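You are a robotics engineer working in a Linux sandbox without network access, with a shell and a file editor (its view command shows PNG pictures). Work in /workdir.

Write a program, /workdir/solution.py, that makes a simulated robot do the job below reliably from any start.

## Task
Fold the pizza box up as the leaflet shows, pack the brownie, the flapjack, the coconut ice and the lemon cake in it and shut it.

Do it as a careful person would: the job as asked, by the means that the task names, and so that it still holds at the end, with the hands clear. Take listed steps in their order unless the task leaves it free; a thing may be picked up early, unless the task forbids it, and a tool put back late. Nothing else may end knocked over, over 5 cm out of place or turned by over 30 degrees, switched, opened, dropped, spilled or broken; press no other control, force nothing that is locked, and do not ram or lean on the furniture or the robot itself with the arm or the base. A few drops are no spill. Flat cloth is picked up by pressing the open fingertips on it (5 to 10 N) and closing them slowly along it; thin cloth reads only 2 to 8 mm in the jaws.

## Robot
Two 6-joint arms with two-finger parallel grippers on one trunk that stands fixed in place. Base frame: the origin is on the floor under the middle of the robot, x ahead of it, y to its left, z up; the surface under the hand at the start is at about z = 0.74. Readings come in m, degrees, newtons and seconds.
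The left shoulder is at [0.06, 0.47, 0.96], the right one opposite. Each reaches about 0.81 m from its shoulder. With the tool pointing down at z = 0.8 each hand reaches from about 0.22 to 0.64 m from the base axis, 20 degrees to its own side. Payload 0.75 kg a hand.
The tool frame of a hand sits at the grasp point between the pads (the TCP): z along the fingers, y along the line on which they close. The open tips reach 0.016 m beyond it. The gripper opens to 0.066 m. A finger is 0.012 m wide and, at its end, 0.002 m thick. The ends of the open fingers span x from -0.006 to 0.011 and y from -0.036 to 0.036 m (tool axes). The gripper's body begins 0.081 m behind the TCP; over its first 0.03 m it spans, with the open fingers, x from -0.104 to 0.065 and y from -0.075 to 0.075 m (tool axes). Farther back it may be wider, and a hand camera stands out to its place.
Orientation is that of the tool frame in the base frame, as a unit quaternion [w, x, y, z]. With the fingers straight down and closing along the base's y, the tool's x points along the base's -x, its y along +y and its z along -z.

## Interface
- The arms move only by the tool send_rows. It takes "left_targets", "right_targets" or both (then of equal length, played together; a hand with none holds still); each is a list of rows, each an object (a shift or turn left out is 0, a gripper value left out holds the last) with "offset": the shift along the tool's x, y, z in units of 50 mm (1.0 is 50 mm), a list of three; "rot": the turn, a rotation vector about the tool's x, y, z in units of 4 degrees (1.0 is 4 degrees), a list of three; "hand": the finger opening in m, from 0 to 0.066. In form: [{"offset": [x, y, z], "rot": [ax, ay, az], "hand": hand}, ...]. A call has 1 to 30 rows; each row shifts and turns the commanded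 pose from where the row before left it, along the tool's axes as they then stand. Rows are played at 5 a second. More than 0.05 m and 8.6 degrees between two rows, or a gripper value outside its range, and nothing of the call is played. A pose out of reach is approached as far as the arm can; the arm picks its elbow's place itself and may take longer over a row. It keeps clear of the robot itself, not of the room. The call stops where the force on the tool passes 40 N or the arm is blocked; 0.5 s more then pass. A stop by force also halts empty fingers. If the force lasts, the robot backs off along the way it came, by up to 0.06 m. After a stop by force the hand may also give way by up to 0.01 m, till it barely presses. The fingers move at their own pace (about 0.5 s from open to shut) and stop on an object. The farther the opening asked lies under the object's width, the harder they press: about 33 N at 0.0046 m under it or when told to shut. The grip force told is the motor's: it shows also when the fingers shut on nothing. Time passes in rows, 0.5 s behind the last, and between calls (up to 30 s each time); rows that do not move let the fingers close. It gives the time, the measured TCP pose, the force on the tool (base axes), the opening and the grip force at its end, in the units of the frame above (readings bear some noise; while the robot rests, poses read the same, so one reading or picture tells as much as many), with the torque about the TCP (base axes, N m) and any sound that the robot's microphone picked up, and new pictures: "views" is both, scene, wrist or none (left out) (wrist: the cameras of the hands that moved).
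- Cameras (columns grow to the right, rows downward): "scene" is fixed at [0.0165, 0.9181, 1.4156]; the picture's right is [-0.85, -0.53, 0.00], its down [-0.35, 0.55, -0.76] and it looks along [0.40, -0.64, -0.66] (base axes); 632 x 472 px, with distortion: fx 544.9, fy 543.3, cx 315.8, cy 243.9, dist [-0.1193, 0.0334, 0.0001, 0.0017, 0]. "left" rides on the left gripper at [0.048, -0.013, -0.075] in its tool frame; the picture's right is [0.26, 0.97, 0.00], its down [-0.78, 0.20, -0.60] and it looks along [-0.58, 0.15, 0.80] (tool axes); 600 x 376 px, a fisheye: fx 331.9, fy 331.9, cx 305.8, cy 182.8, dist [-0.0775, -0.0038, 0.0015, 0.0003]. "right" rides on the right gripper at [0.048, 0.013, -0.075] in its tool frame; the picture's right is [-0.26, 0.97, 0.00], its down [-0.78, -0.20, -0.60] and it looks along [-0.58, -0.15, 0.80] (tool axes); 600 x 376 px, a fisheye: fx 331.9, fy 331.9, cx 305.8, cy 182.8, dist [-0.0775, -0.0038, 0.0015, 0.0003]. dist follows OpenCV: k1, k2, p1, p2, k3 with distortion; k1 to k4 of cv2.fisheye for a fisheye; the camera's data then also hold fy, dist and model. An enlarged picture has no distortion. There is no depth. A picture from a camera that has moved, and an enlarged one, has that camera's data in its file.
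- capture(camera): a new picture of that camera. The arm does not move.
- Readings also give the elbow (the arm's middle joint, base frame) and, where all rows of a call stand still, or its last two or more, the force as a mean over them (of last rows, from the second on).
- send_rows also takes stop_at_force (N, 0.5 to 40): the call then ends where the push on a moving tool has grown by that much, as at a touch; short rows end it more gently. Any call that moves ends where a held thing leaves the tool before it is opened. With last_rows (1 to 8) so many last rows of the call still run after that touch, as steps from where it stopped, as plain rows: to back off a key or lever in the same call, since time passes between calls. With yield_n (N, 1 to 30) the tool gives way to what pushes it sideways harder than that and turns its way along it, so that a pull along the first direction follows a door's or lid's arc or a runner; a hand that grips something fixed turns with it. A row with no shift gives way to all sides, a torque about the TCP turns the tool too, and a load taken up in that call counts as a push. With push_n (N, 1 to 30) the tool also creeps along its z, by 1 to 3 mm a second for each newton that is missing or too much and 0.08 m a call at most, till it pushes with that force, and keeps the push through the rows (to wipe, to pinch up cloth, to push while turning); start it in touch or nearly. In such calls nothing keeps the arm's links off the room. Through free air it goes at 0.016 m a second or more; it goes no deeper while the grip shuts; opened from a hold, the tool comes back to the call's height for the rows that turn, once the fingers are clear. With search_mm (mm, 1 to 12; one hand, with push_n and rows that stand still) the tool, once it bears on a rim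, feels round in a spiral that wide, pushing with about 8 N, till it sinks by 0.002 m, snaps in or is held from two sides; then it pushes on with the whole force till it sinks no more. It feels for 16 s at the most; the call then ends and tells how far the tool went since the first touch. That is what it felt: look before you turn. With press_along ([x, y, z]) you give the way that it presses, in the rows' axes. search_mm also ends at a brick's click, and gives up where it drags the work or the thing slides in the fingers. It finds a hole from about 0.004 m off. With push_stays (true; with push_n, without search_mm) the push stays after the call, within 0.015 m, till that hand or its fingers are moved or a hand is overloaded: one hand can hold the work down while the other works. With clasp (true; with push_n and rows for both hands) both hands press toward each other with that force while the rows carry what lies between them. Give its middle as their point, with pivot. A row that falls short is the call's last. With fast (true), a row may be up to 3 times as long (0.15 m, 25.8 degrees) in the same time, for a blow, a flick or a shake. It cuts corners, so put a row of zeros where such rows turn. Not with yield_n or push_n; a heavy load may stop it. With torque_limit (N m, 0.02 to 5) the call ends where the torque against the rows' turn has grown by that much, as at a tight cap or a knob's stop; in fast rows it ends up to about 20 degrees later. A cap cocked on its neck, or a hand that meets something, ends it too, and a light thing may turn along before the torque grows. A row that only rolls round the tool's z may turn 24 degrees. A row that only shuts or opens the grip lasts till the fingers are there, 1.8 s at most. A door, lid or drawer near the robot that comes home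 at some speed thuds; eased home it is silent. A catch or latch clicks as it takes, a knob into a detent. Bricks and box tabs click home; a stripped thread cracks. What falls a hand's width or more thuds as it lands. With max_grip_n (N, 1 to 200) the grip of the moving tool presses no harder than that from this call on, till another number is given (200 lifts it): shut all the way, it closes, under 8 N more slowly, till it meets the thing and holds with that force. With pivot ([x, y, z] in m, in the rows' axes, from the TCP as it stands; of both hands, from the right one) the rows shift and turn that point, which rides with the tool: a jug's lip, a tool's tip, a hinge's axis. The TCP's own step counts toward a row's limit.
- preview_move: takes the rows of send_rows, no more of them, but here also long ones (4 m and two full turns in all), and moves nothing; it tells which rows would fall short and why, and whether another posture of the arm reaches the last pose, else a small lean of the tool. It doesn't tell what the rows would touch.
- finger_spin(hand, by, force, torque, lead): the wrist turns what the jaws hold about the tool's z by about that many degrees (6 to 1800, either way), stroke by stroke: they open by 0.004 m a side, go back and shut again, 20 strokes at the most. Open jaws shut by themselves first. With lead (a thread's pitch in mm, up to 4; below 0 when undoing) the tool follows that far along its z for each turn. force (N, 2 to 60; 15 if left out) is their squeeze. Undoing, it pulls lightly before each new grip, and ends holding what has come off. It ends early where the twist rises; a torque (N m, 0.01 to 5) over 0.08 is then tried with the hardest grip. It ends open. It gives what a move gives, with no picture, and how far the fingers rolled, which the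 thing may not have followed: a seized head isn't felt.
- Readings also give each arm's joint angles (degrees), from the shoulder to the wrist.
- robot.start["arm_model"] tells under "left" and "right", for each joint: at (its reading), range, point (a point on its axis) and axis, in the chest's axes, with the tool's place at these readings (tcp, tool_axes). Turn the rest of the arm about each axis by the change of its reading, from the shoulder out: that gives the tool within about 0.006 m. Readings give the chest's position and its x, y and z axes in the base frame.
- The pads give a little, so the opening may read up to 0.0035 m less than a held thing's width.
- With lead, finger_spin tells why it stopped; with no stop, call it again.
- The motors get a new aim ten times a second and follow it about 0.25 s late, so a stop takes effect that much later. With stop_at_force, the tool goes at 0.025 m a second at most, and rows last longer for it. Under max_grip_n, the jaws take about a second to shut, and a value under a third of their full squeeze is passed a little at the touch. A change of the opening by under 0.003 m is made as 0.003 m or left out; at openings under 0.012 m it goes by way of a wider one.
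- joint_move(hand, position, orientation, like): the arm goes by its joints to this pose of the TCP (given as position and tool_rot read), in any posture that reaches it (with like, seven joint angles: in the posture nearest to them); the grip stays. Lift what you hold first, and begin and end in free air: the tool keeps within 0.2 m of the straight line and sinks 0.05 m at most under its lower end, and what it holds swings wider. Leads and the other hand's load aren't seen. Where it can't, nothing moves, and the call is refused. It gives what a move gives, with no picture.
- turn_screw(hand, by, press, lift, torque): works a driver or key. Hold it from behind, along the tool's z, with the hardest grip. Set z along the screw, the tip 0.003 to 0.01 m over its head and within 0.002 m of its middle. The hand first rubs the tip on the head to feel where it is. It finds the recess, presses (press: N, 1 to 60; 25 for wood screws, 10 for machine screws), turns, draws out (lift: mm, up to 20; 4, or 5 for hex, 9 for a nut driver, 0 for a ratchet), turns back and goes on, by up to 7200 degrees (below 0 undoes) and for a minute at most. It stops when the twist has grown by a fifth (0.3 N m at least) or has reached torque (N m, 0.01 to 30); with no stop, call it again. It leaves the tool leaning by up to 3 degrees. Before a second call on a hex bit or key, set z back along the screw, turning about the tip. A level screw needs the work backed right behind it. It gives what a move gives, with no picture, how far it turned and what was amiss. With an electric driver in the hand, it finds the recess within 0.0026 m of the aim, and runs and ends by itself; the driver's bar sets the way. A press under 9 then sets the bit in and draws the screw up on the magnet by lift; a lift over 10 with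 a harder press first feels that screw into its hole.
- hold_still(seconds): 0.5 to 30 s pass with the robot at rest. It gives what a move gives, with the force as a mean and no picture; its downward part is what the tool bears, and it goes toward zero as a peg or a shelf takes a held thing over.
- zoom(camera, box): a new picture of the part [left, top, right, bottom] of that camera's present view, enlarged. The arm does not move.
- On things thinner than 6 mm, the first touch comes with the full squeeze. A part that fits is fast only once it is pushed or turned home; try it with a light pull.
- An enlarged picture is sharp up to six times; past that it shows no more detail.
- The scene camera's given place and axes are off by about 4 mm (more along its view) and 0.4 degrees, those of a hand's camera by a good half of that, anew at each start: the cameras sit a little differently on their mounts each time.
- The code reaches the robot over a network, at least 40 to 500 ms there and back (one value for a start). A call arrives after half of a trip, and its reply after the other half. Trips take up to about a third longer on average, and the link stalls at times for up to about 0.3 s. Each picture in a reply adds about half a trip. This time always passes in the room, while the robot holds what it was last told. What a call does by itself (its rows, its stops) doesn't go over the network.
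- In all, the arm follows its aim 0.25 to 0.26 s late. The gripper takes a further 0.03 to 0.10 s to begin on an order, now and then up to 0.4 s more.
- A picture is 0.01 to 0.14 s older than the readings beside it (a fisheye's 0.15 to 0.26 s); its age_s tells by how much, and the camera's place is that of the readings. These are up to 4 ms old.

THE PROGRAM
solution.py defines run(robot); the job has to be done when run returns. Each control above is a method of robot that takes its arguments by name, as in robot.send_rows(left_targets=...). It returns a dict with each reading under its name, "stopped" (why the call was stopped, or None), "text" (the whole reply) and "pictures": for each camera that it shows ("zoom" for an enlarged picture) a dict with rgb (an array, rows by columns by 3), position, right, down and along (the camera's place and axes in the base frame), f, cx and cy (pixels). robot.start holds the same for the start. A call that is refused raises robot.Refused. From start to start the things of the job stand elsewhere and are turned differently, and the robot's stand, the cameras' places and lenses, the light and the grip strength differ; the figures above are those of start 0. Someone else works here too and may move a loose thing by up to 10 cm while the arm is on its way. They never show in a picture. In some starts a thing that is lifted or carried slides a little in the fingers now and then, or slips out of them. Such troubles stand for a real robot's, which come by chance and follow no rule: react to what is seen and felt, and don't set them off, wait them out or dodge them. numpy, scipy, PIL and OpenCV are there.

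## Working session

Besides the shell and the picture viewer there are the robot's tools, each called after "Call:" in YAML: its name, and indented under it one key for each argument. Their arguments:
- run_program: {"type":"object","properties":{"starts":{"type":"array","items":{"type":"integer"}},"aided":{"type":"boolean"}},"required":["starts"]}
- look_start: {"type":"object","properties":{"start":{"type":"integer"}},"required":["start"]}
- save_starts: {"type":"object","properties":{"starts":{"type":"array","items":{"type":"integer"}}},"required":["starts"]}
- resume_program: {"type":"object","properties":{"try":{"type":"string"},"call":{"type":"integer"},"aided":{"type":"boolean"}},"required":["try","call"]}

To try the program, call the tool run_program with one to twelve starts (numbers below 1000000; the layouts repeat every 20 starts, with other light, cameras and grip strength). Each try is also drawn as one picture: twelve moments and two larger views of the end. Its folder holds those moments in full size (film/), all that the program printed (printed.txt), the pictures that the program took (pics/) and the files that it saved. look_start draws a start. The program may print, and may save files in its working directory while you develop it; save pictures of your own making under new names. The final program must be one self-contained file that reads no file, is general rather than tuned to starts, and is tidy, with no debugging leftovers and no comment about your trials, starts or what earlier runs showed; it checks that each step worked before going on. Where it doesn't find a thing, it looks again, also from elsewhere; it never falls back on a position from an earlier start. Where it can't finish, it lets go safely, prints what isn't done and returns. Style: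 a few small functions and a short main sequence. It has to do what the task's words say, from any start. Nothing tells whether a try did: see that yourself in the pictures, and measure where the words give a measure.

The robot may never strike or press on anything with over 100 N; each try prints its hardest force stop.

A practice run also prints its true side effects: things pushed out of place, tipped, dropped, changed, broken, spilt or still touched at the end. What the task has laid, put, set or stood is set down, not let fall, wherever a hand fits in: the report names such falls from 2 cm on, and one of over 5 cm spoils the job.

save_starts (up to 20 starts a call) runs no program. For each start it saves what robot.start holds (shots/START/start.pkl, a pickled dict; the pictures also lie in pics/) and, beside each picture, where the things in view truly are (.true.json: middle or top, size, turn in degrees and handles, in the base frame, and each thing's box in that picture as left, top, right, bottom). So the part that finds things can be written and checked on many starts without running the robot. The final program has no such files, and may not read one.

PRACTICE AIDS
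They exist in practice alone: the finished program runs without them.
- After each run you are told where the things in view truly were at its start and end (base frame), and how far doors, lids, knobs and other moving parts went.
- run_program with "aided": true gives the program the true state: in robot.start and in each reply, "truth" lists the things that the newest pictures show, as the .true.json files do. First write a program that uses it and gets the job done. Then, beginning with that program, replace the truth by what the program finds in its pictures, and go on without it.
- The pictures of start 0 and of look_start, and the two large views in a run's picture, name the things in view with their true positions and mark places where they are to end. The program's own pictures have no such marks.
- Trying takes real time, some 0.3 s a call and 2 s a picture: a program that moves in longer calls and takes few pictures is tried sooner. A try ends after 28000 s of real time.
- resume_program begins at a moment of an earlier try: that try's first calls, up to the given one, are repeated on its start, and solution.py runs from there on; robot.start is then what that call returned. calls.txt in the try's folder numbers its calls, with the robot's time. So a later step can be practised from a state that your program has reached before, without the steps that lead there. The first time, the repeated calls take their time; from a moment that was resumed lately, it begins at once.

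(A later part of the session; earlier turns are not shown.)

View /workdir/tmp/a.png

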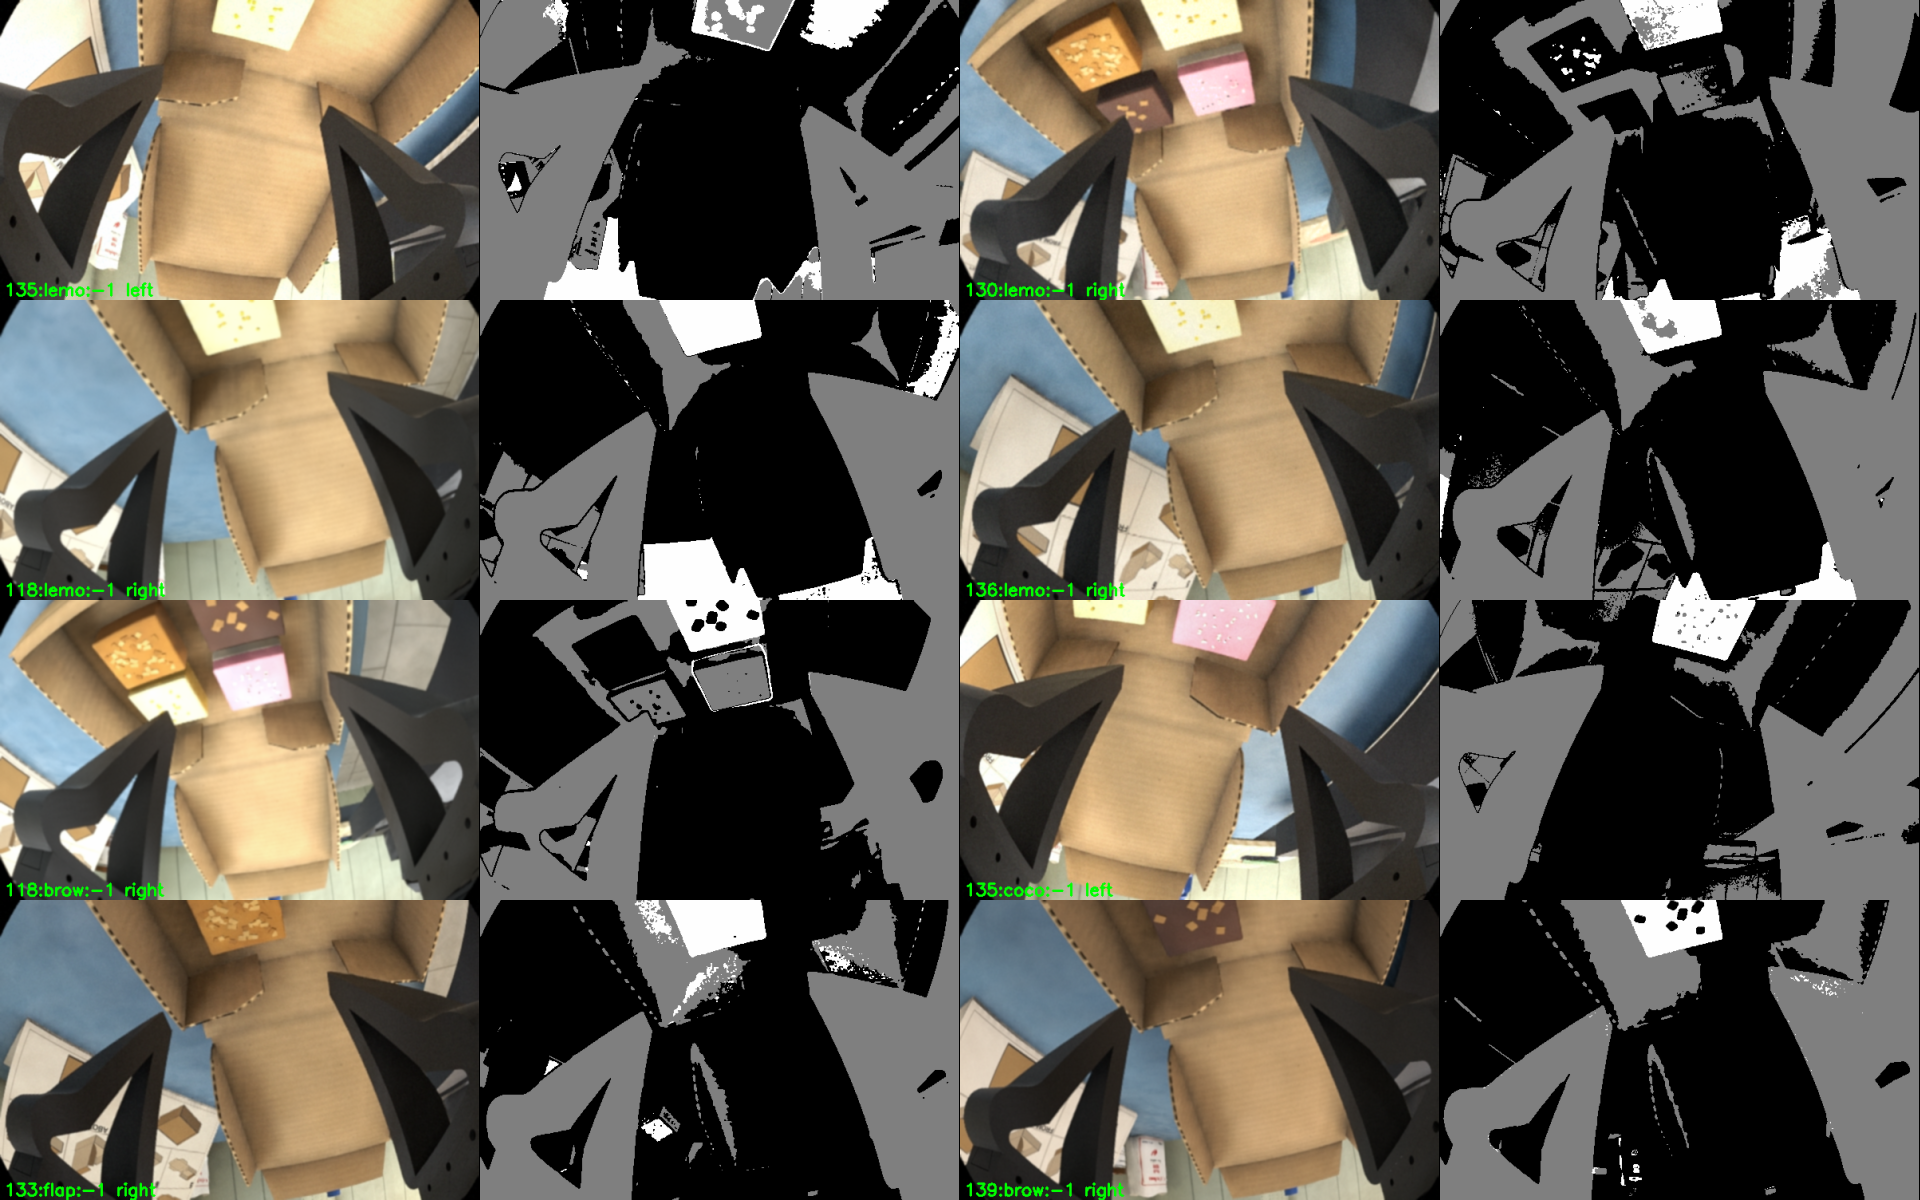

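```bash
cd /workdir; for s in 103 127 130 137 139; do echo "#### $s"; grep -B3 -A3 -E '^  STOP [0-9]+.*( N)' runs/070_start$s/log.txt | cut -c1-150; grep -E '^--|^  STOP [0-9]+.* N' runs/070_start$s/log.txt | grep -B1 STOP | grep '^--'; done
```

```text
#### 103
  share 0.7
l#695 @299,351,1 e0,-1,0 F-3,0,32 M16,-105 a-2,3 g62.6/5 [394,134,1]
l#696 @299,351,1 e0,-1,0 F-6,-1,35 M18,-112 a-2,3 g62.6/5
  STOP 697 stopped in row 2 (left hand): the force on the tool passed its limit at 44 N (the readings
  STOPPED the left arm was held up
l#698 @299,350,2 e0,0,0 F-2,-1,3 M-4,-16 a0,0 g62.6/5
  reached 0 from 0
-- near wing
#### 127
l#206 @288,80,3 e0,1,0 F-9,-3,27 M29,-67 a1,3 g61.2/26 NS=4
l#207 @288,81,4 e0,1,0 F-10,-4,32 M55,-80 a2,2 g61.0/25 NS=6
l#208 @288,81,6 e1,1,0 F-12,-4,36 M62,-92 a-1,2 g60.8/25 NS=10
  STOP 209 stopped in row 1 (left hand): the force on the tool passed its limit at 40 N (the readings
  STOPPED the left arm was held up
l#210 @294,85,7 e0,0,0 F0,0,0 M3,1 a-1,-1 g59.1/0 NS=0 [362,179,25]
  reached 8 from 0
--
l#851 @305,356,1 e2,0,1 F-3,4,40 M23,143 a3,0 g65.9/0
l#852 @305,356,1 e2,0,1 F-2,2,36 M17,126 a3,0 g65.9/0
  share -0.0
  STOP 853 stopped in row 1 (left hand): the force on the tool passed its limit at 42 N (the readings
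  STOPPED the left arm was held up
l#854 @307,356,2 e0,0,0 F0,-1,1 M-4,3 a0,0 g65.9/0
  reached 0 from 0
-- near side
--
-- near wing
#### 130
l#667 @326,416,3 e1,1,1 F13,3,28 M-18,83 a-1,-3 g60.8/16 fw=4
l#668 @326,416,4 e1,1,1 F12,3,30 M-22,92 a0,-3 g60.5/16 fw=7
l#669 @325,416,6 e1,2,0 F10,3,37 M-34,115 a3,-4 g60.5/16 fw=11
  STOP 670 stopped in row 1 (left hand): the force on the tool passed its limit at 41 N (the readings
  STOPPED the left arm was held up
l#671 @326,416,8 e0,0,0 F0,0,-1 M-1,-9 a-1,-1 g59.8/0 fw=0 [329,180,25]
  reached 9 from 0
-- far wing
#### 137
  share 1.0
l#557 @331,411,2 e4,0,2 F7,2,30 M-15,74 a-2,-12 g58.4/7
  share 1.0
  STOP 558 stopped in row 1 (left hand): the force on the tool passed its limit at 41 N (the readings
  STOPPED the left arm was held up
l#559 @335,411,3 e0,0,0 F0,0,2 M4,9 a0,0 g60.0/0 [328,178,23]
  reached 0 from 0
-- far wing
#### 139
l#203 @305,184,13 e-1,0,1 F-4,-1,21 M0,-62 a0,0 g55.3/2 NS=47
l#204 @308,184,16 e-1,1,1 F-5,1,24 M2,-53 a-1,3 g53.7/1 NS=56
l#205 @310,184,18 e-3,1,1 F-6,2,24 M-7,-23 a2,11 g48.8/8 NS=62 [397,187,-1]
  STOP 206 stopped in row 1 (left hand): the force on the tool passed its limit at 40 N (the readings
  STOPPED the left arm was held up
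l#207 @309,186,20 e0,0,0 F0,1,2 M-1,-7 a0,0 g46.9/0 NS=30 [403,188,0]
  reached 72 from 16
--
l#808 @460,477,8 e0,0,1 F2,11,31 M-87,16 a1,1 g60.3/15 fl=17
l#809 @460,476,10 e0,0,1 F2,11,29 M-66,9 a-1,-1 g59.6/16 fl=24 [393,157,-10]
l#810 @460,475,13 e0,-1,2 F0,11,38 M-65,14 a4,-1 g58.4/15 fl=32 [394,156,-10]
  STOP 811 stopped in row 1 (left hand): the force on the tool passed its limit at 40 N (the readings
  STOPPED the left arm was held up
l#812 @460,476,15 e0,0,0 F-1,0,0 M3,-4 a0,0 g59.6/0 fl=11 [394,157,-10]
  reached 30 from 0
-- near side
--
-- flap
```

```bash
cd /workdir; R=070 S=shut ./sum.sh | cut -c1-300; grep -c UNSEEN runs/070_*/log.txt; grep -c 'STOPPED' runs/070_*/log.txt; grep -h 'CKPT shut' runs/070_*/log.txt
```

```text
#103
 shut_lid: B=91 lid=69 lid=93 fl=87 nb=93(-8) @1031
#118
 shut_lid: B=91 lid=68 MOVED lemon cake [0.399, 0.049, 0.754] [0.398, 0.062, 0.754] -178.0 0 lid=94 fl=86 nb=90(+5) fb=90(+7) @974
#122
 shut_lid: B=91 lid=67 fl=51 lid=94(-9) fl=85(-27) nb=90(+11) fb=90(+8) UNSEEN1031(21,37) lid=94(-26) @1058
#125 TROUBLE Trouble('the lemon cake is not in the box')
#127
 shut_lid: F=90(-15) T=78(-23) B=91(-4) lid=68(+5) fb=96(-23) lid=93 fl=87 nb=93(+10) @1211
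#130
 shut_lid: B=91 lid=69 fl=51 lid=94(-10) fl=85(-27) nb=90 fb=90(+8) e1,7,0 F=90(-13) T=76(+18) B=88(-25) lid=94(-33) nf=90(-11) ff=90(-12) @1143
#132
 shut_lid: e9,-2,0 B=91 lid=68 T=75(+8) lid=94(-8) fl=86(-28) nb=91 fb=90(+6) e-12,7,0 T=75(+18) lid=94(-48) fl=86(-19) FS=90(-17) ff=90(-11) e-13,2,0 @1109
#133
 shut_lid: e13,-2,0 B=91 lid=68(+4) lid=94(-9) fl=85(-27) nb=90(+7) fb=90(+5) e5,5,0 F=90(-12) T=76(+14) B=88(-21) lid=94(-37) ff=90(-11) @1074
#135
 shut_lid: B=91 lid=69 fl=52 lid=94 fl=85 nb=90(+6) fb=90(+10) @1047
#136
 shut_lid: B=91 lid=68 lid=94(-9) fl=85(-27) nb=91(+9) fb=91 UNSEEN1064(5,58) lid=94(-26) @1090
#137
 shut_lid: B=91 lid=69 lid=94 fl=86 nb=90(+6) fb=90(+8) @987
#139 TROUBLE Trouble('the lemon cake is not to be seen')
runs/070_start103/log.txt:0
runs/070_start118/log.txt:0
runs/070_start122/log.txt:1
runs/070_start125/log.txt:5
runs/070_start127/log.txt:0
runs/070_start130/log.txt:0
runs/070_start132/log.txt:3
runs/070_start133/log.txt:0
runs/070_start135/log.txt:1
runs/070_start136/log.txt:5
runs/070_start137/log.txt:0
runs/070_start139/log.txt:32
runs/070_start103/log.txt:1
runs/070_start118/log.txt:0
runs/070_start122/log.txt:0
runs/070_start125/log.txt:1
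runs/070_start127/log.txt:2
runs/070_start130/log.txt:1
runs/070_start132/log.txt:0
runs/070_start133/log.txt:0
runs/070_start135/log.txt:0
runs/070_start136/log.txt:2
runs/070_start137/log.txt:1
runs/070_start139/log.txt:2
CKPT shut_lid 1031 t1772
CKPT shut_lid 974 t1688
CKPT shut_lid 1058 t1661
CKPT shut_lid 1211 t1952
CKPT shut_lid 1143 t1730
CKPT shut_lid 1109 t1708
CKPT shut_lid 1074 t1796
CKPT shut_lid 1047 t1588
CKPT shut_lid 1090 t1751
CKPT shut_lid 987 t1516
```

```bash
cd /workdir; for s in 122 130 132 133 136; do echo "#### $s"; awk '/--- shut/{p=1} p' runs/070_start$s/log.txt | grep -v '^[lr]#' | cut -c1-190; done; cat tmp/v2.py
```

```text
#### 122
--- shut_lid
  seen 991 [311,78,0] e7,-5,0 n125,0 F=90 T=77 I=102 B=37 lid=-1 fl=52(+4) NS=89 nw=90 nf=90 nb=98 FS=89 fw=84 ff=90 fb=97
  room 20 23 
  seen 998 [311,79,0] e9,-7,0 n74,0 F=90 T=77 I=102 B=91 lid=67 fl=51 NS=89 nw=90 nf=90 nb=98 FS=89 fw=87(-4) ff=90 fb=97
  seen 1024 [311,76,0] e7,-6,0 n131,0 F=90 T=76 I=104 B=88 lid=94(-9) fl=85(-27) NS=90 nw=90 nf=90 nb=90(+11) FS=90 fw=88(-5) ff=90 fb=90(+8)
  room 20 10 
  UNSEEN 1031 [311,76,0] e7,-6,0 n21,37 F=90 T=76 I=104 B=88 lid=94(-26) fl=85(-27) NS=90 nw=90 nf=90 nb=90(+11) FS=90 fw=88(-5) ff=90 fb=90(+8)
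  seen 1058 [311,76,0] e7,-6,0 n130,0 F=90 T=76 I=104 B=88 lid=94 fl=85 NS=90 nw=90 nf=90 nb=90(+11) FS=90 fw=88(-5) ff=90 fb=90(+8)
CKPT shut_lid 1058 t1661
#### 130
--- shut_lid
  seen 1074 [310,59,-8] e2,2,0 n156,0 F=90 T=77 I=102 B=38 fl=52(+4) NS=89 nw=90 nf=90 nb=97 FS=89 fw=88 ff=90 fb=97
  room 20 49 
  seen 1081 [310,60,-8] e2,-1,0 n74,0 F=90 T=77 I=102 B=91 lid=69 fl=51 NS=89 nw=90 nf=90 nb=97 FS=89 fw=88 ff=90 fb=97
  seen 1107 [310,57,-9] e4,2,1 n176,0 F=90 T=76 I=104 B=88 lid=94(-10) fl=85(-27) NS=90 nw=90 nf=90 nb=90 FS=90 fw=88 ff=90 fb=90(+8)
  room 20 47 
  seen 1114 [310,57,-9] e4,8,1 n75,5 F=90(-13) T=76(+18) I=104 B=88(-25) lid=94(-33) fl=85(-26) NS=90 nw=90 nf=90(-11) nb=90(+4) FS=90 fw=88 ff=90(-12) fb=90(+7)
  seen 1143 [310,57,-9] e3,1,1 n173,0 F=90(-4) T=76(+19) I=104 B=88 lid=94 fl=85 NS=90 nw=90 nf=90(-11) nb=90(+4) FS=90 fw=88 ff=90(-12) fb=90(+7)
CKPT shut_lid 1143 t1730
#### 132
--- shut_lid
  seen 1045 [318,145,0] e2,0,0 n114,0 F=90 T=77(+6) I=102 B=38 fl=52(+8) NS=89 nw=88 nf=90(-11) nb=96(-5) FS=89 fw=86 ff=90 fb=97
  room 20 27 
  seen 1052 [318,146,0] e12,-4,0 n71,1 F=90 T=77(+6) I=102 B=91 lid=68 fl=51(+7) NS=89 nw=88 nf=90(-11) nb=96(-5) FS=89 fw=87 ff=90 fb=97
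  seen 1076 [319,136,-1] e1,0,0 n130,0 F=90 T=75(+8) I=104 B=88 lid=94(-8) fl=86(-28) NS=90 nw=88 nf=90(-11) nb=91 FS=90 fw=88(-4) ff=90 fb=90(+6)
  room 20 10 
  seen 1083 [319,136,-1] e-9,5,0 n85,21 F=90(-11) T=75(+18) I=104 B=88(+5) lid=94(-48) fl=86(-19) NS=90 nw=88 nf=90(-9) nb=91 FS=90(-17) fw=88 ff=90(-11) fb=90(+8)
  seen 1109 [319,135,-1] e-10,0,0 n127,13 F=90(-4) T=75(+18) I=104(-4) B=88 lid=94 fl=85 NS=90 nw=88 nf=90(-9) nb=91 FS=90(-16) fw=88 ff=90(-11) fb=91(+8)
CKPT shut_lid 1109 t1708
#### 133
--- shut_lid
  seen 1008 [313,57,-9] e-3,4,1 n147,0 F=90 T=77 I=102 B=38 fl=53(+7) NS=89 nw=87 nf=90(+9) nb=97 FS=89 fw=87 ff=90(+4) fb=97
  room 20 37 
  seen 1015 [314,58,-9] e9,1,1 n74,6 F=90 T=77 I=102 B=91 lid=68(+4) fl=52(+6) NS=89 nw=87 nf=90(+9) nb=97 FS=89 fw=87 ff=90(+4) fb=97
  seen 1039 [313,57,-9] e-4,3,0 n173,0 F=90 T=76 I=103 B=88 lid=94(-9) fl=85(-27) NS=90 nw=88 nf=90(+9) nb=90(+7) FS=90 fw=88 ff=90(+4) fb=90(+5)
  room 20 35 
  seen 1046 [313,57,-9] e1,8,1 n70,6 F=90(-12) T=76(+14) I=103 B=88(-21) lid=94(-37) fl=85(-26) NS=90 nw=88 nf=90(+10) nb=90(+8) FS=90 fw=88 ff=90(-11) fb=90(+4)
  seen 1074 [313,57,-9] e-3,3,1 n167,0 F=90 T=76(+15) I=104 B=88 lid=94 fl=85 NS=90 nw=88 nf=90(+10) nb=90(+8) FS=90 fw=88 ff=90(-11) fb=90(+4)
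CKPT shut_lid 1074 t1796
#### 136
--- shut_lid
  seen 1026 [333,50,-9] e-6,-2,0 n139,0 F=90 T=78 I=101(+9) B=39 fl=52(+6) NS=88 nw=85(-4) nf=90(+11) nb=97 FS=89 fw=85 ff=90(+9) fb=97(-5)
  room 20 62 
  seen 1033 [333,51,-9] e-4,-2,0 n72,2 F=90 T=78 I=101(+9) B=91 lid=68 fl=51(+4) NS=88 nw=87(-6) nf=90(+11) nb=97 FS=89 fw=87(-4) ff=90(+9) fb=97(-5)
  seen 1057 [332,48,-9] e-6,-2,0 n172,0 F=90 T=75(+6) I=105(+5) B=88 lid=94(-9) fl=85(-27) NS=90 nw=88(-7) nf=90(+11) nb=91(+9) FS=90 fw=88(-5) ff=90(+9) fb=91
  room 20 60 
  UNSEEN 1064 [332,48,-9] e-6,-2,0 n5,58 F=90 T=75(+6) I=105(+5) B=88 lid=94(-26) fl=85(-27) NS=90 nw=88(-7) nf=90(+11) nb=91(+9) FS=90 fw=88(-5) ff=90(+9) fb=91
  seen 1090 [332,45,-9] e-7,-2,0 n161,0 F=90 T=74(+7) I=106(+4) B=88 lid=94 fl=84 NS=90 nw=88(-7) nf=90(+11) nb=91(+9) FS=90 fw=88(-5) ff=90(+9) fb=91
CKPT shut_lid 1090 t1751
exec(open('/workdir/tmp/lib.py').read())
def show(tag):
    run,n,c=tag.split(':'); v,t,s=loadview(f'/workdir/runs/{run}_start{n}/view{int(c):04d}.pkl'); b=made(Box,{'outcomes':[],**s['box']})
    fits=[]; old=View.agreement
    def ag(box): r=old(v,box); fits.append((box,r)); return r
    v.agreement=ag; ok=v.follow(b,*((0,0) if s['name']=='right' else ())); seen,n=fits[-1]
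    im=np.clip(v.rgb,0,255)[...,::-1].astype('u1').copy()
    _,p,away=seen.outline(v.eye); i,o=(v.sample(v.kind,v.project(p+k*away),0) for k in (-3,3))
    for (x,y),a,b_ in zip(v.project(p),i,o):
        col=(0,255,0) if a>0 and b_<0 else (0,0,255) if a<0 else (255,0,255) if b_>0 else (255,255,255)
        cv2.circle(im,(int(round(x)),int(round(y))),1 if col[1] else 2,col,-1)
    cv2.putText(im,f'{tag} {ok} {ints(n)}',(5,370),0,.6,(0,255,255),2); return im
tags=sys.argv[1:]
if not tags or tags[0].isdigit():
    R=[r for r in pickle.load(open('/workdir/tmp/v1.pkl','rb')) if not r['ok']]
    tags=[r['tag'] for r in R[int(tags[0])::max(1,len(R)//12)]][:12]
sheet([show(t) for t in tags],4,size=(450,282))
```

```bash
cd /workdir/tmp; python3 v2.py 070:122:1024 070:122:1058 070:130:1107 070:130:1143 070:132:1076 070:133:1039 070:136:1057 070:136:1090 070:130:1114 070:132:1083 070:122:998 070:132:1045
```

```text
(no output)
```

View /workdir/tmp/a.png

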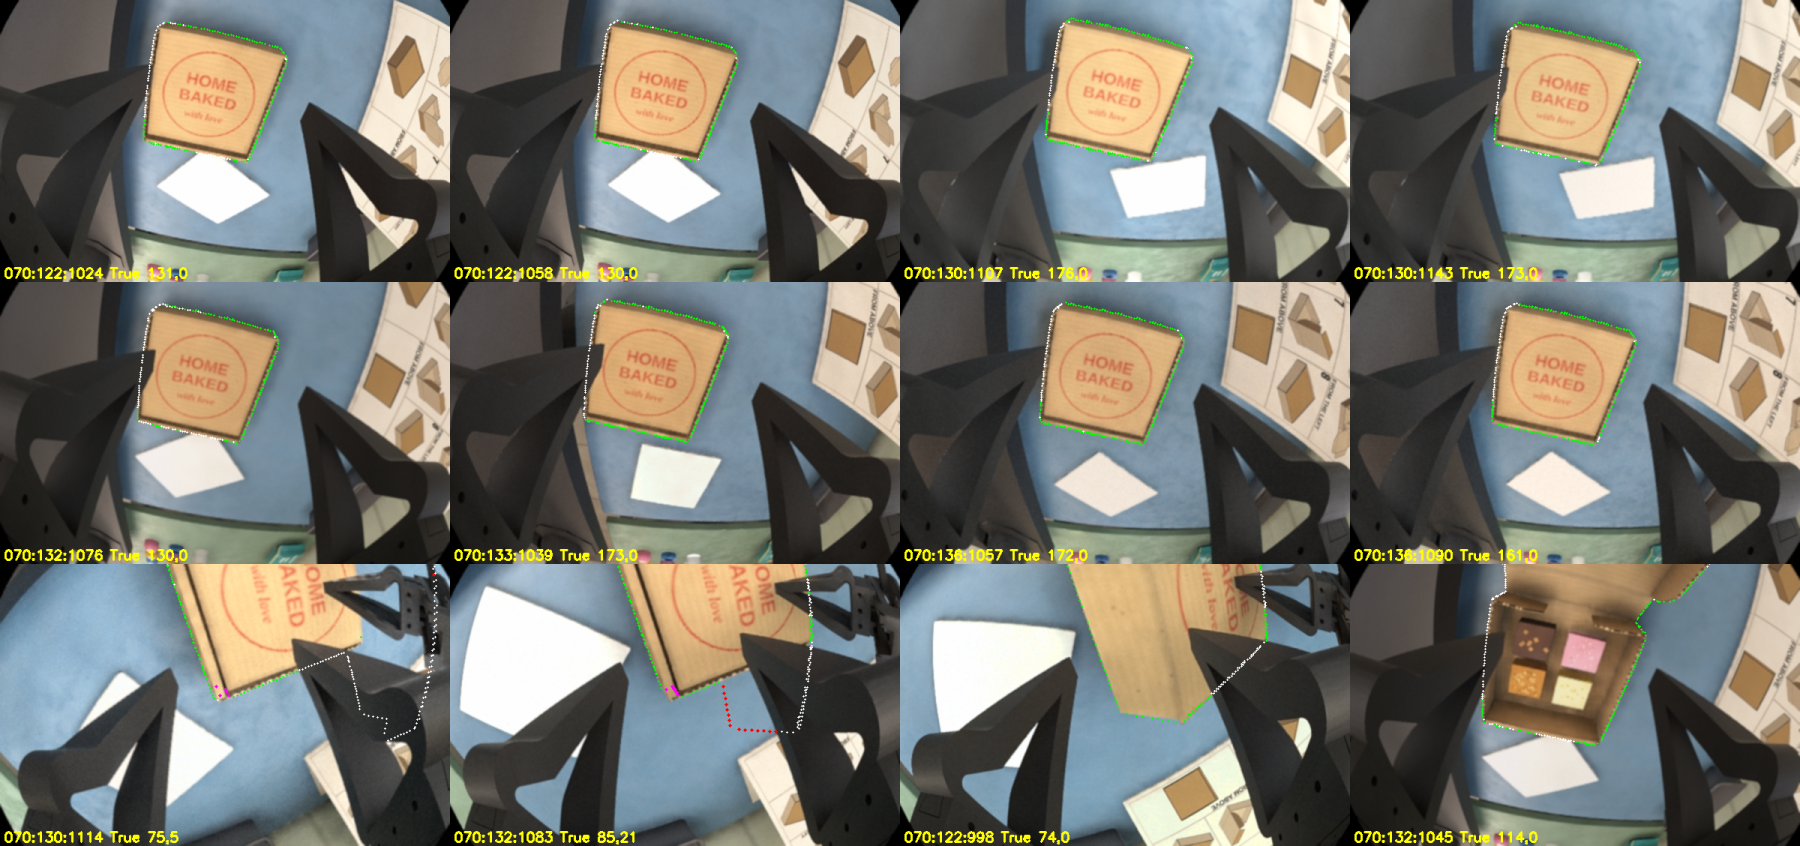

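```bash
cd /workdir; R=070 E=pack ./sum.sh 127 136 132 130 | cut -c1-700; cat dev/ops.py
```

```text
#127
 survey: [ 7.1 -2.1  0.1] cakes 0.59 8,-4 9,-4 8,-2 13,-4 @64
 sides: | [322,216,16] r13 FS=4 r16 r60 FS=33 r138 FS=82 | > [357,174,24] STOP40 r8 r13 NS=4 ff=3 > [380,187,8] r59 NS=24 STOPslip STOPslip r163 NS=78 @301
 ears: | nb=98(-6) | fb=98(-6) | nf=81 | > [339,163,1] ff=81 @398
 front: | r37 I=8 r60 I=28 r134 I=82 | r49 F=18(-8) r52 F=28 STOPslip STOPslip r61 r85 F=40 r96 F=56 I=75(+4) FS=75 @588
 lock_front: > [321,166,31] FS=82 F=90 T=59 I=120 NS=88 nf=90 ff=90 F=57 T=32 I=78(+8) nf=83 ff=83 [305,202,37] T=32(-30) NS=81 [314,221,44] > [318,161,32] [305,183,37] F=90 T=60 I=120 NS=88 nf=90 ff=90 click, click T=79 I=100 FS=89 @750
 lid: | > [372,135,9] r22 fw=9 r79 fw=32 r157 fw=86 | > [363,103,-7] STOP42 r0 r45 nw=21 STOPslip r93 nw=52 r162 nw=86 | r47 fl=20 r116 fl=63 @990
 raise_lid: fw=86(-20) > [360,176,-8] T=78(-14) B=38 fl=53(+16) @1034
#130
 survey: [2.8 1.3 0.7] cakes 0.41 4,1 4,1 3,1 12,1 cakes 0.42 4,1 4,1 3,1 12,1 @67
 sides: | [377,116,21] r39 FS=16 r44 FS=24 r93 [354,112,21] FS=40 r138 FS=80 | > [400,155,0] r39 NS=16 r84 NS=34 r140 NS=81(-8) r140 r136 r140 @312
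 ears: | nb=98(-6) | fb=98(-7) | nf=81 | > [341,172,-1] ff=80 @418
 front: | r37 I=10 r45 I=18 r85 I=30 r134 I=84 | r49 F=17(-4) r74 F=26 r95 F=54 I=72(+4) @586
 lock_front: > [334,169,23] STOPslip F=90 T=55 I=121 NS=88 nf=90 FS=88 ff=90 click, click T=78 I=101 @643
 lid: | STOP41 r9 > [397,118,1] r37 fw=14 r93 fw=44 r159 fw=89 | r45 nw=21 r99 nw=43 STOPslip r156 nw=90(-7) | r47 fl=22(+6) r112 fl=58(-4) @905
 raise_lid: > [346,170,-1] B=38 @948
#132
 survey: [ 2.8 -2.   0.5] cakes 0.72 3,-3 4,-3 4,-1 5,-1 @64
 sides: | [294,282,30] r39 FS=17 r77 FS=32 r130 FS=82 | > [401,243,0] r39 NS=16 r78 NS=29 r146 NS=82 @231
 ears: | nb=98(-9) | fb=98(-8) | nf=80 | ff=80 @323
 front: | r37 I=9 r43 r66 I=25 r130 I=80 r170 T=8(-8) I=92(+7) | r33 F=9 r45 F=17 r76 F=30 STOPslip STOPslip r83 F=49 I=76(+26) @528
 lock_front: > [331,172,24] STOPslip F=90 T=55 I=121 nf=90 ff=90 F=53 T=35(-4) I=82 STOPslip F=90 T=60(-4) I=119 click, click T=78 I=101 NS=89 FS=89 @617
 lid: | nf=90(-19) > [418,161,8] r28 fw=12(-4) r83 F=90(-8) fw=34 r156 fw=86 | r28 nw=14 r83 nw=41 r159 nw=88(-6) | r47 fl=20(+6) r114 fl=62(-4) @836
 raise_lid: > [358,161,-8] B=38 fl=52(+7) @880
#136
 survey: [-4.7 -1.5 -0.1] cakes 0.68 -1,-1 -3,2 -3,0 -2,0 @64
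 sides: | [255,65,-6] r39 FS=16 room1,2 GUARD117 STOPslip r71 FS=33 room-4,-9 GUARD136 r102 FS=56 > [332,161,0] r139 FS=83 | > [388,134,14] FS=84(-18) r19 NS=5 r61 NS=28 r149 UNSEEN260(68,38) NS=80 @266
 ears: | nb=98(-6) | fb=98(-7) | nf=80 | UNSEEN332(54,24) > [339,189,8] ff=81 @365
 front: | r37 I=8 r35 r45 ff=65(+12) STOPslip r56 I=29 r129 I=79(-5) ff=74 r164 T=3 I=93(-5) | r33 F=13 r49 r94 STOPslip STOPslip F=55 I=77(+6) FS=76 @576
 lock_front: > [332,164,31] FS=84 ff=83(-4) STOPslip F=90 T=57 I=121 NS=88 nf=90 ff=90 click, click T=79 I=100 @629
 lid: | > [382,110,16] r22 fw=5 r68 fw=35 r159 fw=85 | > [423,35,8] fw=85(-20) r37 nw=16 r92 nw=41 r163 UNSEEN806(98,34) nw=85 nw=85(-12) | nf=90(+8) r47 UNSEEN843(37,14) fl=22 r110 I=100(+8) fl=59 @868
 raise_lid: F=90(-8) fw=85(-42) ff=90(+8) > [352,178,-1] B=39 fl=52(+6) @910
# ------------------------------------------------------------------ creasing a panel with one hand
WIDTH = {'side': 51.5, 'wing': 44.4, 'flap': 42.5, 'inner': 55.4, 'front': 58.5}
LEEWAY = {'side': 55, 'wing': 30}
EARS = ('near back ear', 'far back ear', 'near front ear', 'far front ear')


def springback(angle):
    """The angle at which a crease rests after it has been folded to `angle`."""
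    return max(0, 0.58 * (angle - 12))


class Straddle:
    """A hand astride a crease: one fingertip, `inside` from it, pins the card while the other works the panel."""

    def __init__(self, hand, box, name, shift, twist):
        _, (u, v), outward, _ = PANELS['top' if name == 'inner' else name]
        self.hand, self.crease, self.out = hand, box.at(u, v + shift, 3), box.axes() @ vec(cos(outward), sin(outward), 0)
        self.upright, self.twist = tool(box.place[2] - (90 if outward % 180 == 0 else 0)), twist
        self.width, self.rest = WIDTH[name.split()[-1]], max(0, box.folds[name])
        self.rolled, self.reached = name == 'front', self.rest
        self.detour = 10 * self.out * (self.rolled and self.rest < 15)
        self.inside = min(40, 62 - self.width * cos(self.rest) - 0.06 * self.rest)
        self.force, self.wanted, self.extra = 0 * Z, 18 * Z, Z
        self.lean, self.lag, self.borne = 0, 0, 1

    def way(self):
        """The hand's course through a pass, under a usual load."""
        course = ((-4, OPEN, 0), (12, 60, 4), (20, 58, 4), (28, 54, 4), (36, 46, 4), (45, 20, 4))
        return [(*self.at(lean, gap)[:3], push(-26 * Z - drag * self.out)) for lean, gap, drag in course]

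    def at(self, lean, gap, opening=None, z=0):
        """The waypoint at a lean toward the card's middle. A sideways twist keeps the wrist from straightening."""
        twist, lean = self.twist * np.clip(lean - 16, 0, 18), lean + self.lag
        n = self.out * cos(lean) + Z * sin(lean)
        anchor = self.crease - self.inside * self.out + (z + 6 * abs(sin(twist))) * Z
        return (anchor + n * gap / 2, rot(n, twist) @ rot(np.cross(self.out, Z), lean) @ self.upright,
                gap if opening is None else opening, push(self.force, n * gap * (0.5 - self.borne)))

    def slid(self):
        """How far the pinning fingertip has gone inward, with the card or over it."""
        p, R = self.hand.pose()
        return (self.crease - p + R[:, 1] * np.sign(R[:, 1] @ self.out) * self.hand.gap / 2) @ self.out - self.inside

    def step(self, press, drag, lean, gap, opening, squeeze):
        """Go to a lean, pressing down and dragging inward, with corrections for how the last step ended."""
        hand, slid, n = self.hand, self.slid(), self.hand.pose()[1][:, 1]
        wanted = press * Z + max(0, min(drag, 0.38 * hand.force[2]) - 0.3 * max(0, slid - 4)) * self.out
        self.extra = np.clip(self.extra + (0.3, 0.3, 0.5) * (self.wanted - hand.force), (-7, -7, -9), (7, 7, 11))
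        self.wanted, self.force = wanted, -wanted - self.extra
        self.lag = np.clip(self.lag + 0.5 * (self.lean - np.degrees(np.arctan(n[2] / (n @ self.out)))), -4, 4) * (lean > 5)
        self.lean = lean
        return hand.move(self.at(lean, gap, opening, np.clip(slid, 0, 12) * sin(lean)), step=8, max_grip_n=squeeze)

    def share(self):
        """The part of the press that the pinning fingertip bears."""
        hand = self.hand
        turning = 1000 * hand.moment @ np.cross(Z, self.out) + TIP[2] * hand.force @ self.out
        return 0.5 + turning / (hand.gap * max(hand.force[2], 5))

    def land(self):
        """Set the pinning fingertip on the card and the other beyond the panel's edge."""
        self.hand.travel(*self.at(0, OPEN, z=110)[:3])
        self.lean, self.borne = (-2.8, 0.8) if self.rest < 4 else (-2, 1)
        p, *rest = self.at(self.lean, OPEN, z=self.width * sin(self.rest) + 8)
        self.hand.move(*[(p + self.detour + z * Z, *rest) for z in (55, 0) if self.detour.any()], (p, *rest))
        self.hand.settle(2.5)
        way, self.force = self.at(self.lean, OPEN), -14 * Z
        self.hand.move(way, self.at(self.lean, OPEN), step=15)

    def level(self, press, drag, opening):
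        """Bring the press up to strength, with a little of it on the outer fingertip so that it is down on the table."""
        for _ in range(6):
            self.step(press, drag, self.lean, self.hand.gap, opening, 5)
            error = 0.8 - self.share()
            if abs(error) < 0.13 and self.hand.force[2] > press - 2.5:
                return
            self.borne += min(error, 0.5) if error > -0.13 else -0.45

    def rise(self, lean):
        """The panel's angle less the hand's lean, while the panel's edge stays where it met the finger."""
        return np.degrees(np.arcsin(min(0.75, sin(self.rest) + self.inside / self.width * sin(lean))))

    def span(self, lean):
        return self.inside * cos(lean) + self.width * cos(self.rise(lean))

    def least(self, angle, lean):
        """The fingers' gap at which the panel stands at `angle`."""
        if angle - lean < 86:
            return self.inside * cos(lean) + self.width * cos(angle + 4 - lean)
        return self.inside * sin(angle) / sin(angle - lean)

    def angle(self):
        """How far the panel is folded, going by the fingers' gap."""
        angles = np.arange(self.lean, 175.0)
        return np.interp(-self.hand.gap, [-self.least(angle, self.lean) for angle in angles], angles)

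    def pinched(self, angle, vigour):
        """Lean over with the panel's edge between the fingers; tells whether the edge stayed with them."""
        hand, firm = self.hand, np.interp(self.rest + 5 * self.rolled, (3, 4, 9), (1, 0.5, 0))
        for lean in (self.lean + 0.4, -1.3, 0, 2, 5, 9, 14, 19, 25, 31) if firm > 0.7 else (2, 8, 15, 22, 29, 36, 41, 45):
            hold = firm * vigour * np.interp(lean, (-3, 0, 2, 19, 31), (0.3, 0.85, 1, 1, 0.8))
            squeeze = 7.5 - lean / 10 + 11 * hold
            gap, least = hand.gap + self.span(lean) - self.span(self.lean), self.least(angle, lean) if lean > 9 else 0
            held = self.step(22 + 8.5 * firm, max(min(4, lean / 4), 12 * hold), lean,
                             max(least, gap - 0.5), max(least - 1, gap - 3 - squeeze / 4), squeeze)
            if not held or self.rise(lean) < 22 and hand.gap < gap - 2.5 - squeeze / 8 and lean > 2:
                return False
            self.reached = lean + self.rise(lean) + 2 if self.rise(lean) < 22 else self.angle()
            if self.reached > angle - 4 or lean > 25 and self.inside + self.slid() < 5:
                return False
        return firm < 0.7

    def fold(self, angle, vigour):
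        """Pinch the panel's edge, lean the hand and close it, till the panel is at `angle` or goes no farther."""
        hand, least = self.hand, self.least(angle, 45)
        self.land()
        if self.rest < 4:
            self.level(24, 0, OPEN)
        self.step(24 if self.rest < 4 else 20, 0, self.lean, 62, 60, 5)
        hand.grip(54, 5)
        if self.rest < 4:
            self.level(30, 2, 54)
            self.borne += 0.2
        if not self.pinched(angle, vigour):
            return
        while self.reached < angle - 4 and self.rise(45) > 31:
            gap = hand.gap
            self.step(24, 4, 45, max(least, gap - 5), max(least - 2, gap - 7), 5 if gap > 0.75 * self.inside else 14)
            self.reached = self.angle()
            if hand.gap > gap - 1 or self.inside + self.slid() < 5:
                return

    def pull(self, distance):
        """Draw the box outward with the pinning fingertip, which catches in the crease of the half-raised panel."""
        self.land()
        self.force = 4 * self.out - 10 * Z
        start = self.at(6, OPEN)
        self.crease = self.crease + (distance + self.inside) * self.out
        self.hand.move(start, self.at(6, OPEN), step=8)
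        self.force = 0 * Z
        self.hand.move(self.at(6, OPEN, z=4), self.at(6, OPEN, z=100))

    def leave(self):
        """Let the panel spring back while the card is still pinned, then lift off."""
        hand = self.hand
        self.force, self.lag, gap = -10 * Z, 0, hand.gap
        hand.move(self.at(self.lean, gap, hand.opening))
        hand.move(self.at(self.lean, gap + 3), self.at(self.lean / 2, OPEN, max(gap + 3, OPEN - 12)), self.at(1, OPEN),
                  step=12, max_grip_n=200)
        self.force = 0 * Z
        p, *rest = self.at(1, OPEN, z=4)
        hand.move((p, *rest), *[(p - 8 * self.rolled * self.out + z * Z, *rest) for z in (10, 100)])


def straddles(bench, name):
    leeway = LEEWAY.get(name.split()[-1], 0)
    return {(shift, twist): [(bench.left, Straddle(bench.left, bench.box, name, shift, twist).way())]
            for shift in (0, -leeway, leeway) for twist in (0, 1, -1)}


def crease(bench, name, enough, angle, dwell=0):
    """Fold a panel over to `angle`, pass by pass, till it rests at `enough` degrees or more."""
    box, (_, (u, v), outward, _) = bench.box, PANELS[name]
    viewpoint = lambda out: (u + out * cos(outward), v + out * sin(outward), -90 * (outward % 180 == 0))
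    vigours = cycle((1, 1, 1.25, 0.85))

    def done():
        if 0 < box.folds[name] < 22:
            bench.look_over(*viewpoint(-110))
        if box.folds[name] > 55:
            bench.inspect(*viewpoint(-80))
        if box.folds[name] < 60:
            bench.inspect(*viewpoint(10))
        return box.folds[name] >= enough

    def step():
        straddle = Straddle(bench.left, box, name, *bench.prepare(lambda: straddles(bench, name), *viewpoint(10)))
        places = box.place + np.outer((0, 45), straddle.out)
        here, farther = bench.rooms(straddles(bench, name), places).max(0)
        if straddle.rest > 8 and here < min(0, farther - 5) and bench.box_room(places)[1] > -5:
            straddle.pull(45)
            box.place = places[1]
            return
        try:
            straddle.fold(angle, next(vigours))
        except Stopped:
            bench.stops += 1
        rest = max(straddle.rest, springback(straddle.reached))
        box.expect(name, rest, 3 + 0.35 * (rest - straddle.rest))
        box.doubts.update({ear: 7 for ear in EARS if PANELS[ear][0] == name and straddle.reached > 100})
        if name == 'front' and straddle.reached > 84:
            box.expect('inner', 77, 5)
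        if dwell and straddle.reached > angle - 25:
            bench.robot.hold_still(seconds=dwell)
        straddle.leave()

    bench.persist(f'the {name} panel is not folded', done, step, 16)


def fold_sides(bench):
    room = lambda name: min(ENOUGH, bench.room(straddles(bench, name)))
    for name in sorted(('far side', 'near side'), key=room, reverse=True):
        crease(bench, name, 75, 139, 15)


# ------------------------------------------------------------------ the ears and the front
def pin_way(box, u, v, z):
    """The shut fingertips coming down on the box, their broad way across it."""
    return [(box.at(u, v, z + height), tool(box.place[2], 28, box.place[2] - 90), 0, FREE) for height in (45, 8, 1)]


def pin(hand, way, newtons):
    hand.travel(*way[0][:3])
    hand.move(way[1])
    hand.settle(2)
    hand.move(way[2], (*way[2][:3], push(-newtons * Z)))


def unpin(hand):
    p, R = hand.goal()
    hand.move((p, R, None, FREE), (p + 15 * Z, R, None, FREE), (p - 90 * R[:, 2], R, None, FREE))


def ear_point(box, name, fold, side=90, opening=0, rise=0):
    """The left hand on an ear's faces, with the ear and its side folded that far."""
    su, sv = np.sign(PANELS[name][1])
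    bent, turn = box.bent({PANELS[name][0]: side, name: fold}), box.place[2] + su * sv * fold
    return bent.point(name, su * 121, sv * 135) + rise * Z, tool(turn - 90 * su * sv, 12, turn + 90), opening, FREE


def fold_ear(bench, name, angle, dwell):
    """Turn an ear in to `angle` with the left hand, while the right one pins the card."""
    box, left, (su, sv) = bench.box, bench.left, np.sign(PANELS[name][1])
    viewpoint, rest = (-45 * su, 95 * sv, 90 * su - 90), springback(angle) + 4
    pinning = lambda: pin_way(box, -62 * su * (sv < 0), -184, 3)
    turning = lambda first, last: [ear_point(box, name, fold) for fold in np.linspace(first, last, 9)]

    def done():
        bench.inspect(*viewpoint)
        return box.folds[name] > rest - 14

    def step():
        bench.prepare(lambda: {0: [(bench.right, pinning()), (left, [ear_point(box, name, 0, 78, 36), *turning(0, angle)])]}, *viewpoint)
        start, side = box.folds[name], box.folds[PANELS[name][0]]
        left.travel(*ear_point(box, name, start, side, 36, 45)[:3])
        pin(bench.right, pinning(), 15)
        left.move(ear_point(box, name, start, side, 36))
        left.settle()
        left.grip(0, 20)
        box.expect(name, rest, 12)
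        left.move(*turning(start, angle))
        bench.robot.hold_still(seconds=dwell)
        left.move(*turning(angle, rest + 8))
        left.move(ear_point(box, name, rest, 85, 26), ear_point(box, name, rest, 85, 26, 45), max_grip_n=200)
        unpin(bench.right)

    bench.persist(f'the {name} is not folded in', done, step, 4)


LOCKED = {'front': 90, 'top': 78, 'inner': 101, 'near side': 89, 'far side': 89, 'near front ear': 90, 'far front ear': 90}
SPRUNG = {'front': 51, 'top': 2, 'inner': 85, 'near side': 81, 'far side': 81, 'near front ear': 81, 'far front ear': 81}


def roll_point(box, tip, gap, lean, press=0, drag=0):
    """The left hand across the front wall: one fingertip at `tip` (v, z), the other outside and lower by the lean."""
    R = rot(box.axes() @ X, lean) @ tool(box.place[2], np.interp(gap, (11, 30), (8, 0)), box.place[2])
    return box.at(52, *tip) - R[:, 1] * gap / 2, R, gap, push(box.axes() @ vec(0, drag, -press))


def hold_way(box):
    """The right hand coming down on the faces of the near side."""
    R = rot(box.axes() @ Y, -8) @ tool(box.place[2] + 90, 22, box.place[2] - 90)
    return [(box.at(-92, 8, 36) - back * R[:, 2], R, 34, FREE) for back in (85, 0)]


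def press_way(box):
    """The right hand's shut fingertips coming down on the front wall's top."""
    R = tool(box.place[2] + 90, 18, box.place[2] + 177)
    return [(box.at(-58, v, z) - back * R[:, 2], R, 0, push(-newtons * Z))
            for v, z, back, newtons in ((-220, 80, 40, 0), (-84, 110, 40, 0), (-84, 66, 0, 0), (-84, 56, 0, 34))]


def roll_over(hand, other, box):
    """Stand the front wall up and push the inner wall down over the ears; tells whether it went down.

    The other hand keeps the box from sliding, but gives way a little under the push."""
    at = lambda *values: roll_point(box, *values)
    _, v, z = (box.point('inner', 0, -184) - box.at(0, 0)) @ box.axes()
    hand.travel(*at((v - 2, 108), 54, 4)[:3])
    other.travel(*press_way(box)[0][:3])
    other.move(press_way(box)[1], *hold_way(box))
    other.grip(0, 14)
    hand.move(at((v - 2, max(z, 66) + 8), 54, 6), at((min(v + 8, -76), max(z, 70) - 4), 54, 12), at((-76, 66), 52, 18, 1), step=12)
    hand.move(at((-62, 66), 46, 21, 1, 1), step=6, max_grip_n=14)
    for given in (10, 4, 4):
        box.place = box.place + box.axes() @ vec(0, given, 0)
        hand.move(*[at((-53, 65), 42, 21, 0, 3)] * 3, step=4)
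        hand.move(at((-54, 52), 40, 18, 3, 3), at((-58, 43), 36, 14, 5, 3), at((-63, 37), 31, 10, 6, 1.5), step=4)
        if rolled := hand.pose()[0][2] < hand.goal()[0][2] + 7:
            break
    other.grip(34, 200)
    other.move(hold_way(box)[0])
    return rolled


def pinch_walls(hand, box):
    """Squeeze the inner wall against the front wall, easing off between squeezes to let the fingers slide down."""
    hand.move(roll_point(box, (-74, 28), 20, 5, 7, 1), roll_point(box, (-82, 20), 11, 0, 5), step=5)
    for _ in range(3):
        hand.grip(0, 20)
        hand.move((*roll_point(box, (-83, 19), 10, 0)[:2], None, push(-6 * Z)))
        hand.grip(0, 8)
        if hand.gap < 15:
            break
    return 6.5 < hand.gap < 18


def press_top(hand, box):
    """Press on the front wall's top, harder and harder, till the tabs click into their slots."""
    hand.move(press_way(box)[1])
    hand.look().follow(box, 0, 0)
    away, above, near, on = press_way(box)
    hand.move(near)
    hand.settle(1.5)
    with suppress(Stopped):
        for newtons in (8, 16, 22, 26, 30, 33, 36):
            hand.move((*on[:3], push(-newtons * Z)))
            if 'click' in hand.reply['text']:
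                break
    hand.move(near, above, away)


def lock_front(bench):
    box, left, right, viewpoint = bench.box, bench.left, bench.right, (-90, -40, 0)
    rolling = lambda: [roll_point(box, *values) for values in (((-105, 90), 54, 6), ((-43, 65), 42, 21), ((-72, 19), 11, 0))]

    def done():
        bench.inspect(*viewpoint)
        return box.folds['front'] > 80 and box.folds['top'] > 60

    def step():
        bench.prepare(lambda: {0: [(right, press_way(box) + hold_way(box)), (left, rolling())]}, *viewpoint)
        outcomes = [SPRUNG]
        try:
            if roll_over(left, right, box) and pinch_walls(left, box):
                outcomes = [LOCKED, {**SPRUNG, 'top': 32}]
                box.folds.update({**LOCKED, 'top': 57, 'inner': 121})
                box.doubts = {}
                press_top(right, box)
        finally:
            box.folds.update(outcomes[0])
            box.outcomes, box.doubts = outcomes[1:], {'front': 5, 'top': 4, 'inner': 6}
        left.grip(OPEN, 200)
        left.go(left.goal()[0] + 95 * Z)

    bench.persist('the inner wall is not locked', done, step, 5)
    box.folds.update(LOCKED)
```

```bash
cd /workdir; ls runs/070_start139 | grep -v view | tr '\n' ' '; echo; grep -h MOVED runs/06[6-9]_*/log.txt runs/070_*/log.txt -H | awk '{print}' | grep -E '0\.7(5[89]|6[01])\] \[' | cut -c1-160 | head -20; echo; grep -H 'slab' runs/06[6-9]_*/log.txt runs/070_*/log.txt | cut -c1-160 | head; echo; grep -H -A1 -B1 -E 'held thing left' runs/06[89]_*/log.txt runs/070_*/log.txt | grep -E 'g4[0-9]\.[0-9]/[1-5]( |$)' | grep -E '^[^:]*-r#' | head
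```

```text
calls.txt ck_fold_ears.pkl ck_fold_front.pkl ck_fold_lid.pkl ck_fold_sides.pkl ck_lock_front.pkl ck_raise_lid.pkl ck_survey.pkl data.pkl film film.png log.txt pics printed.txt solution.py 
runs/069_start101/log.txt:  MOVED brownie [0.523, -0.01, 0.759] [0.507, -0.028, 0.759] 10.0 0
runs/069_start101/log.txt:  MOVED flapjack [0.437, -0.011, 0.759] [0.423, -0.042, 0.759] 11.0 0
runs/069_start101/log.txt:  MOVED coconut ice [0.524, -0.11, 0.759] [0.524, -0.126, 0.759] 13.0 0
runs/069_start101/log.txt:  MOVED lemon cake [0.438, -0.111, 0.759] [0.44, -0.141, 0.759] 10.0 0
runs/069_start114/log.txt:  MOVED brownie [0.574, -0.059, 0.759] [0.546, -0.069, 0.759] -20.0 0

runs/067_start10/log.txt:  MOVED square cake slab [0.434, -0.172, 0.744] [0.47, -0.235, 0.744] 115.0 0
runs/069_start101/log.txt:  MOVED square cake slab [0.48, -0.061, 0.744] [0.473, -0.085, 0.744] 10.0 0
```

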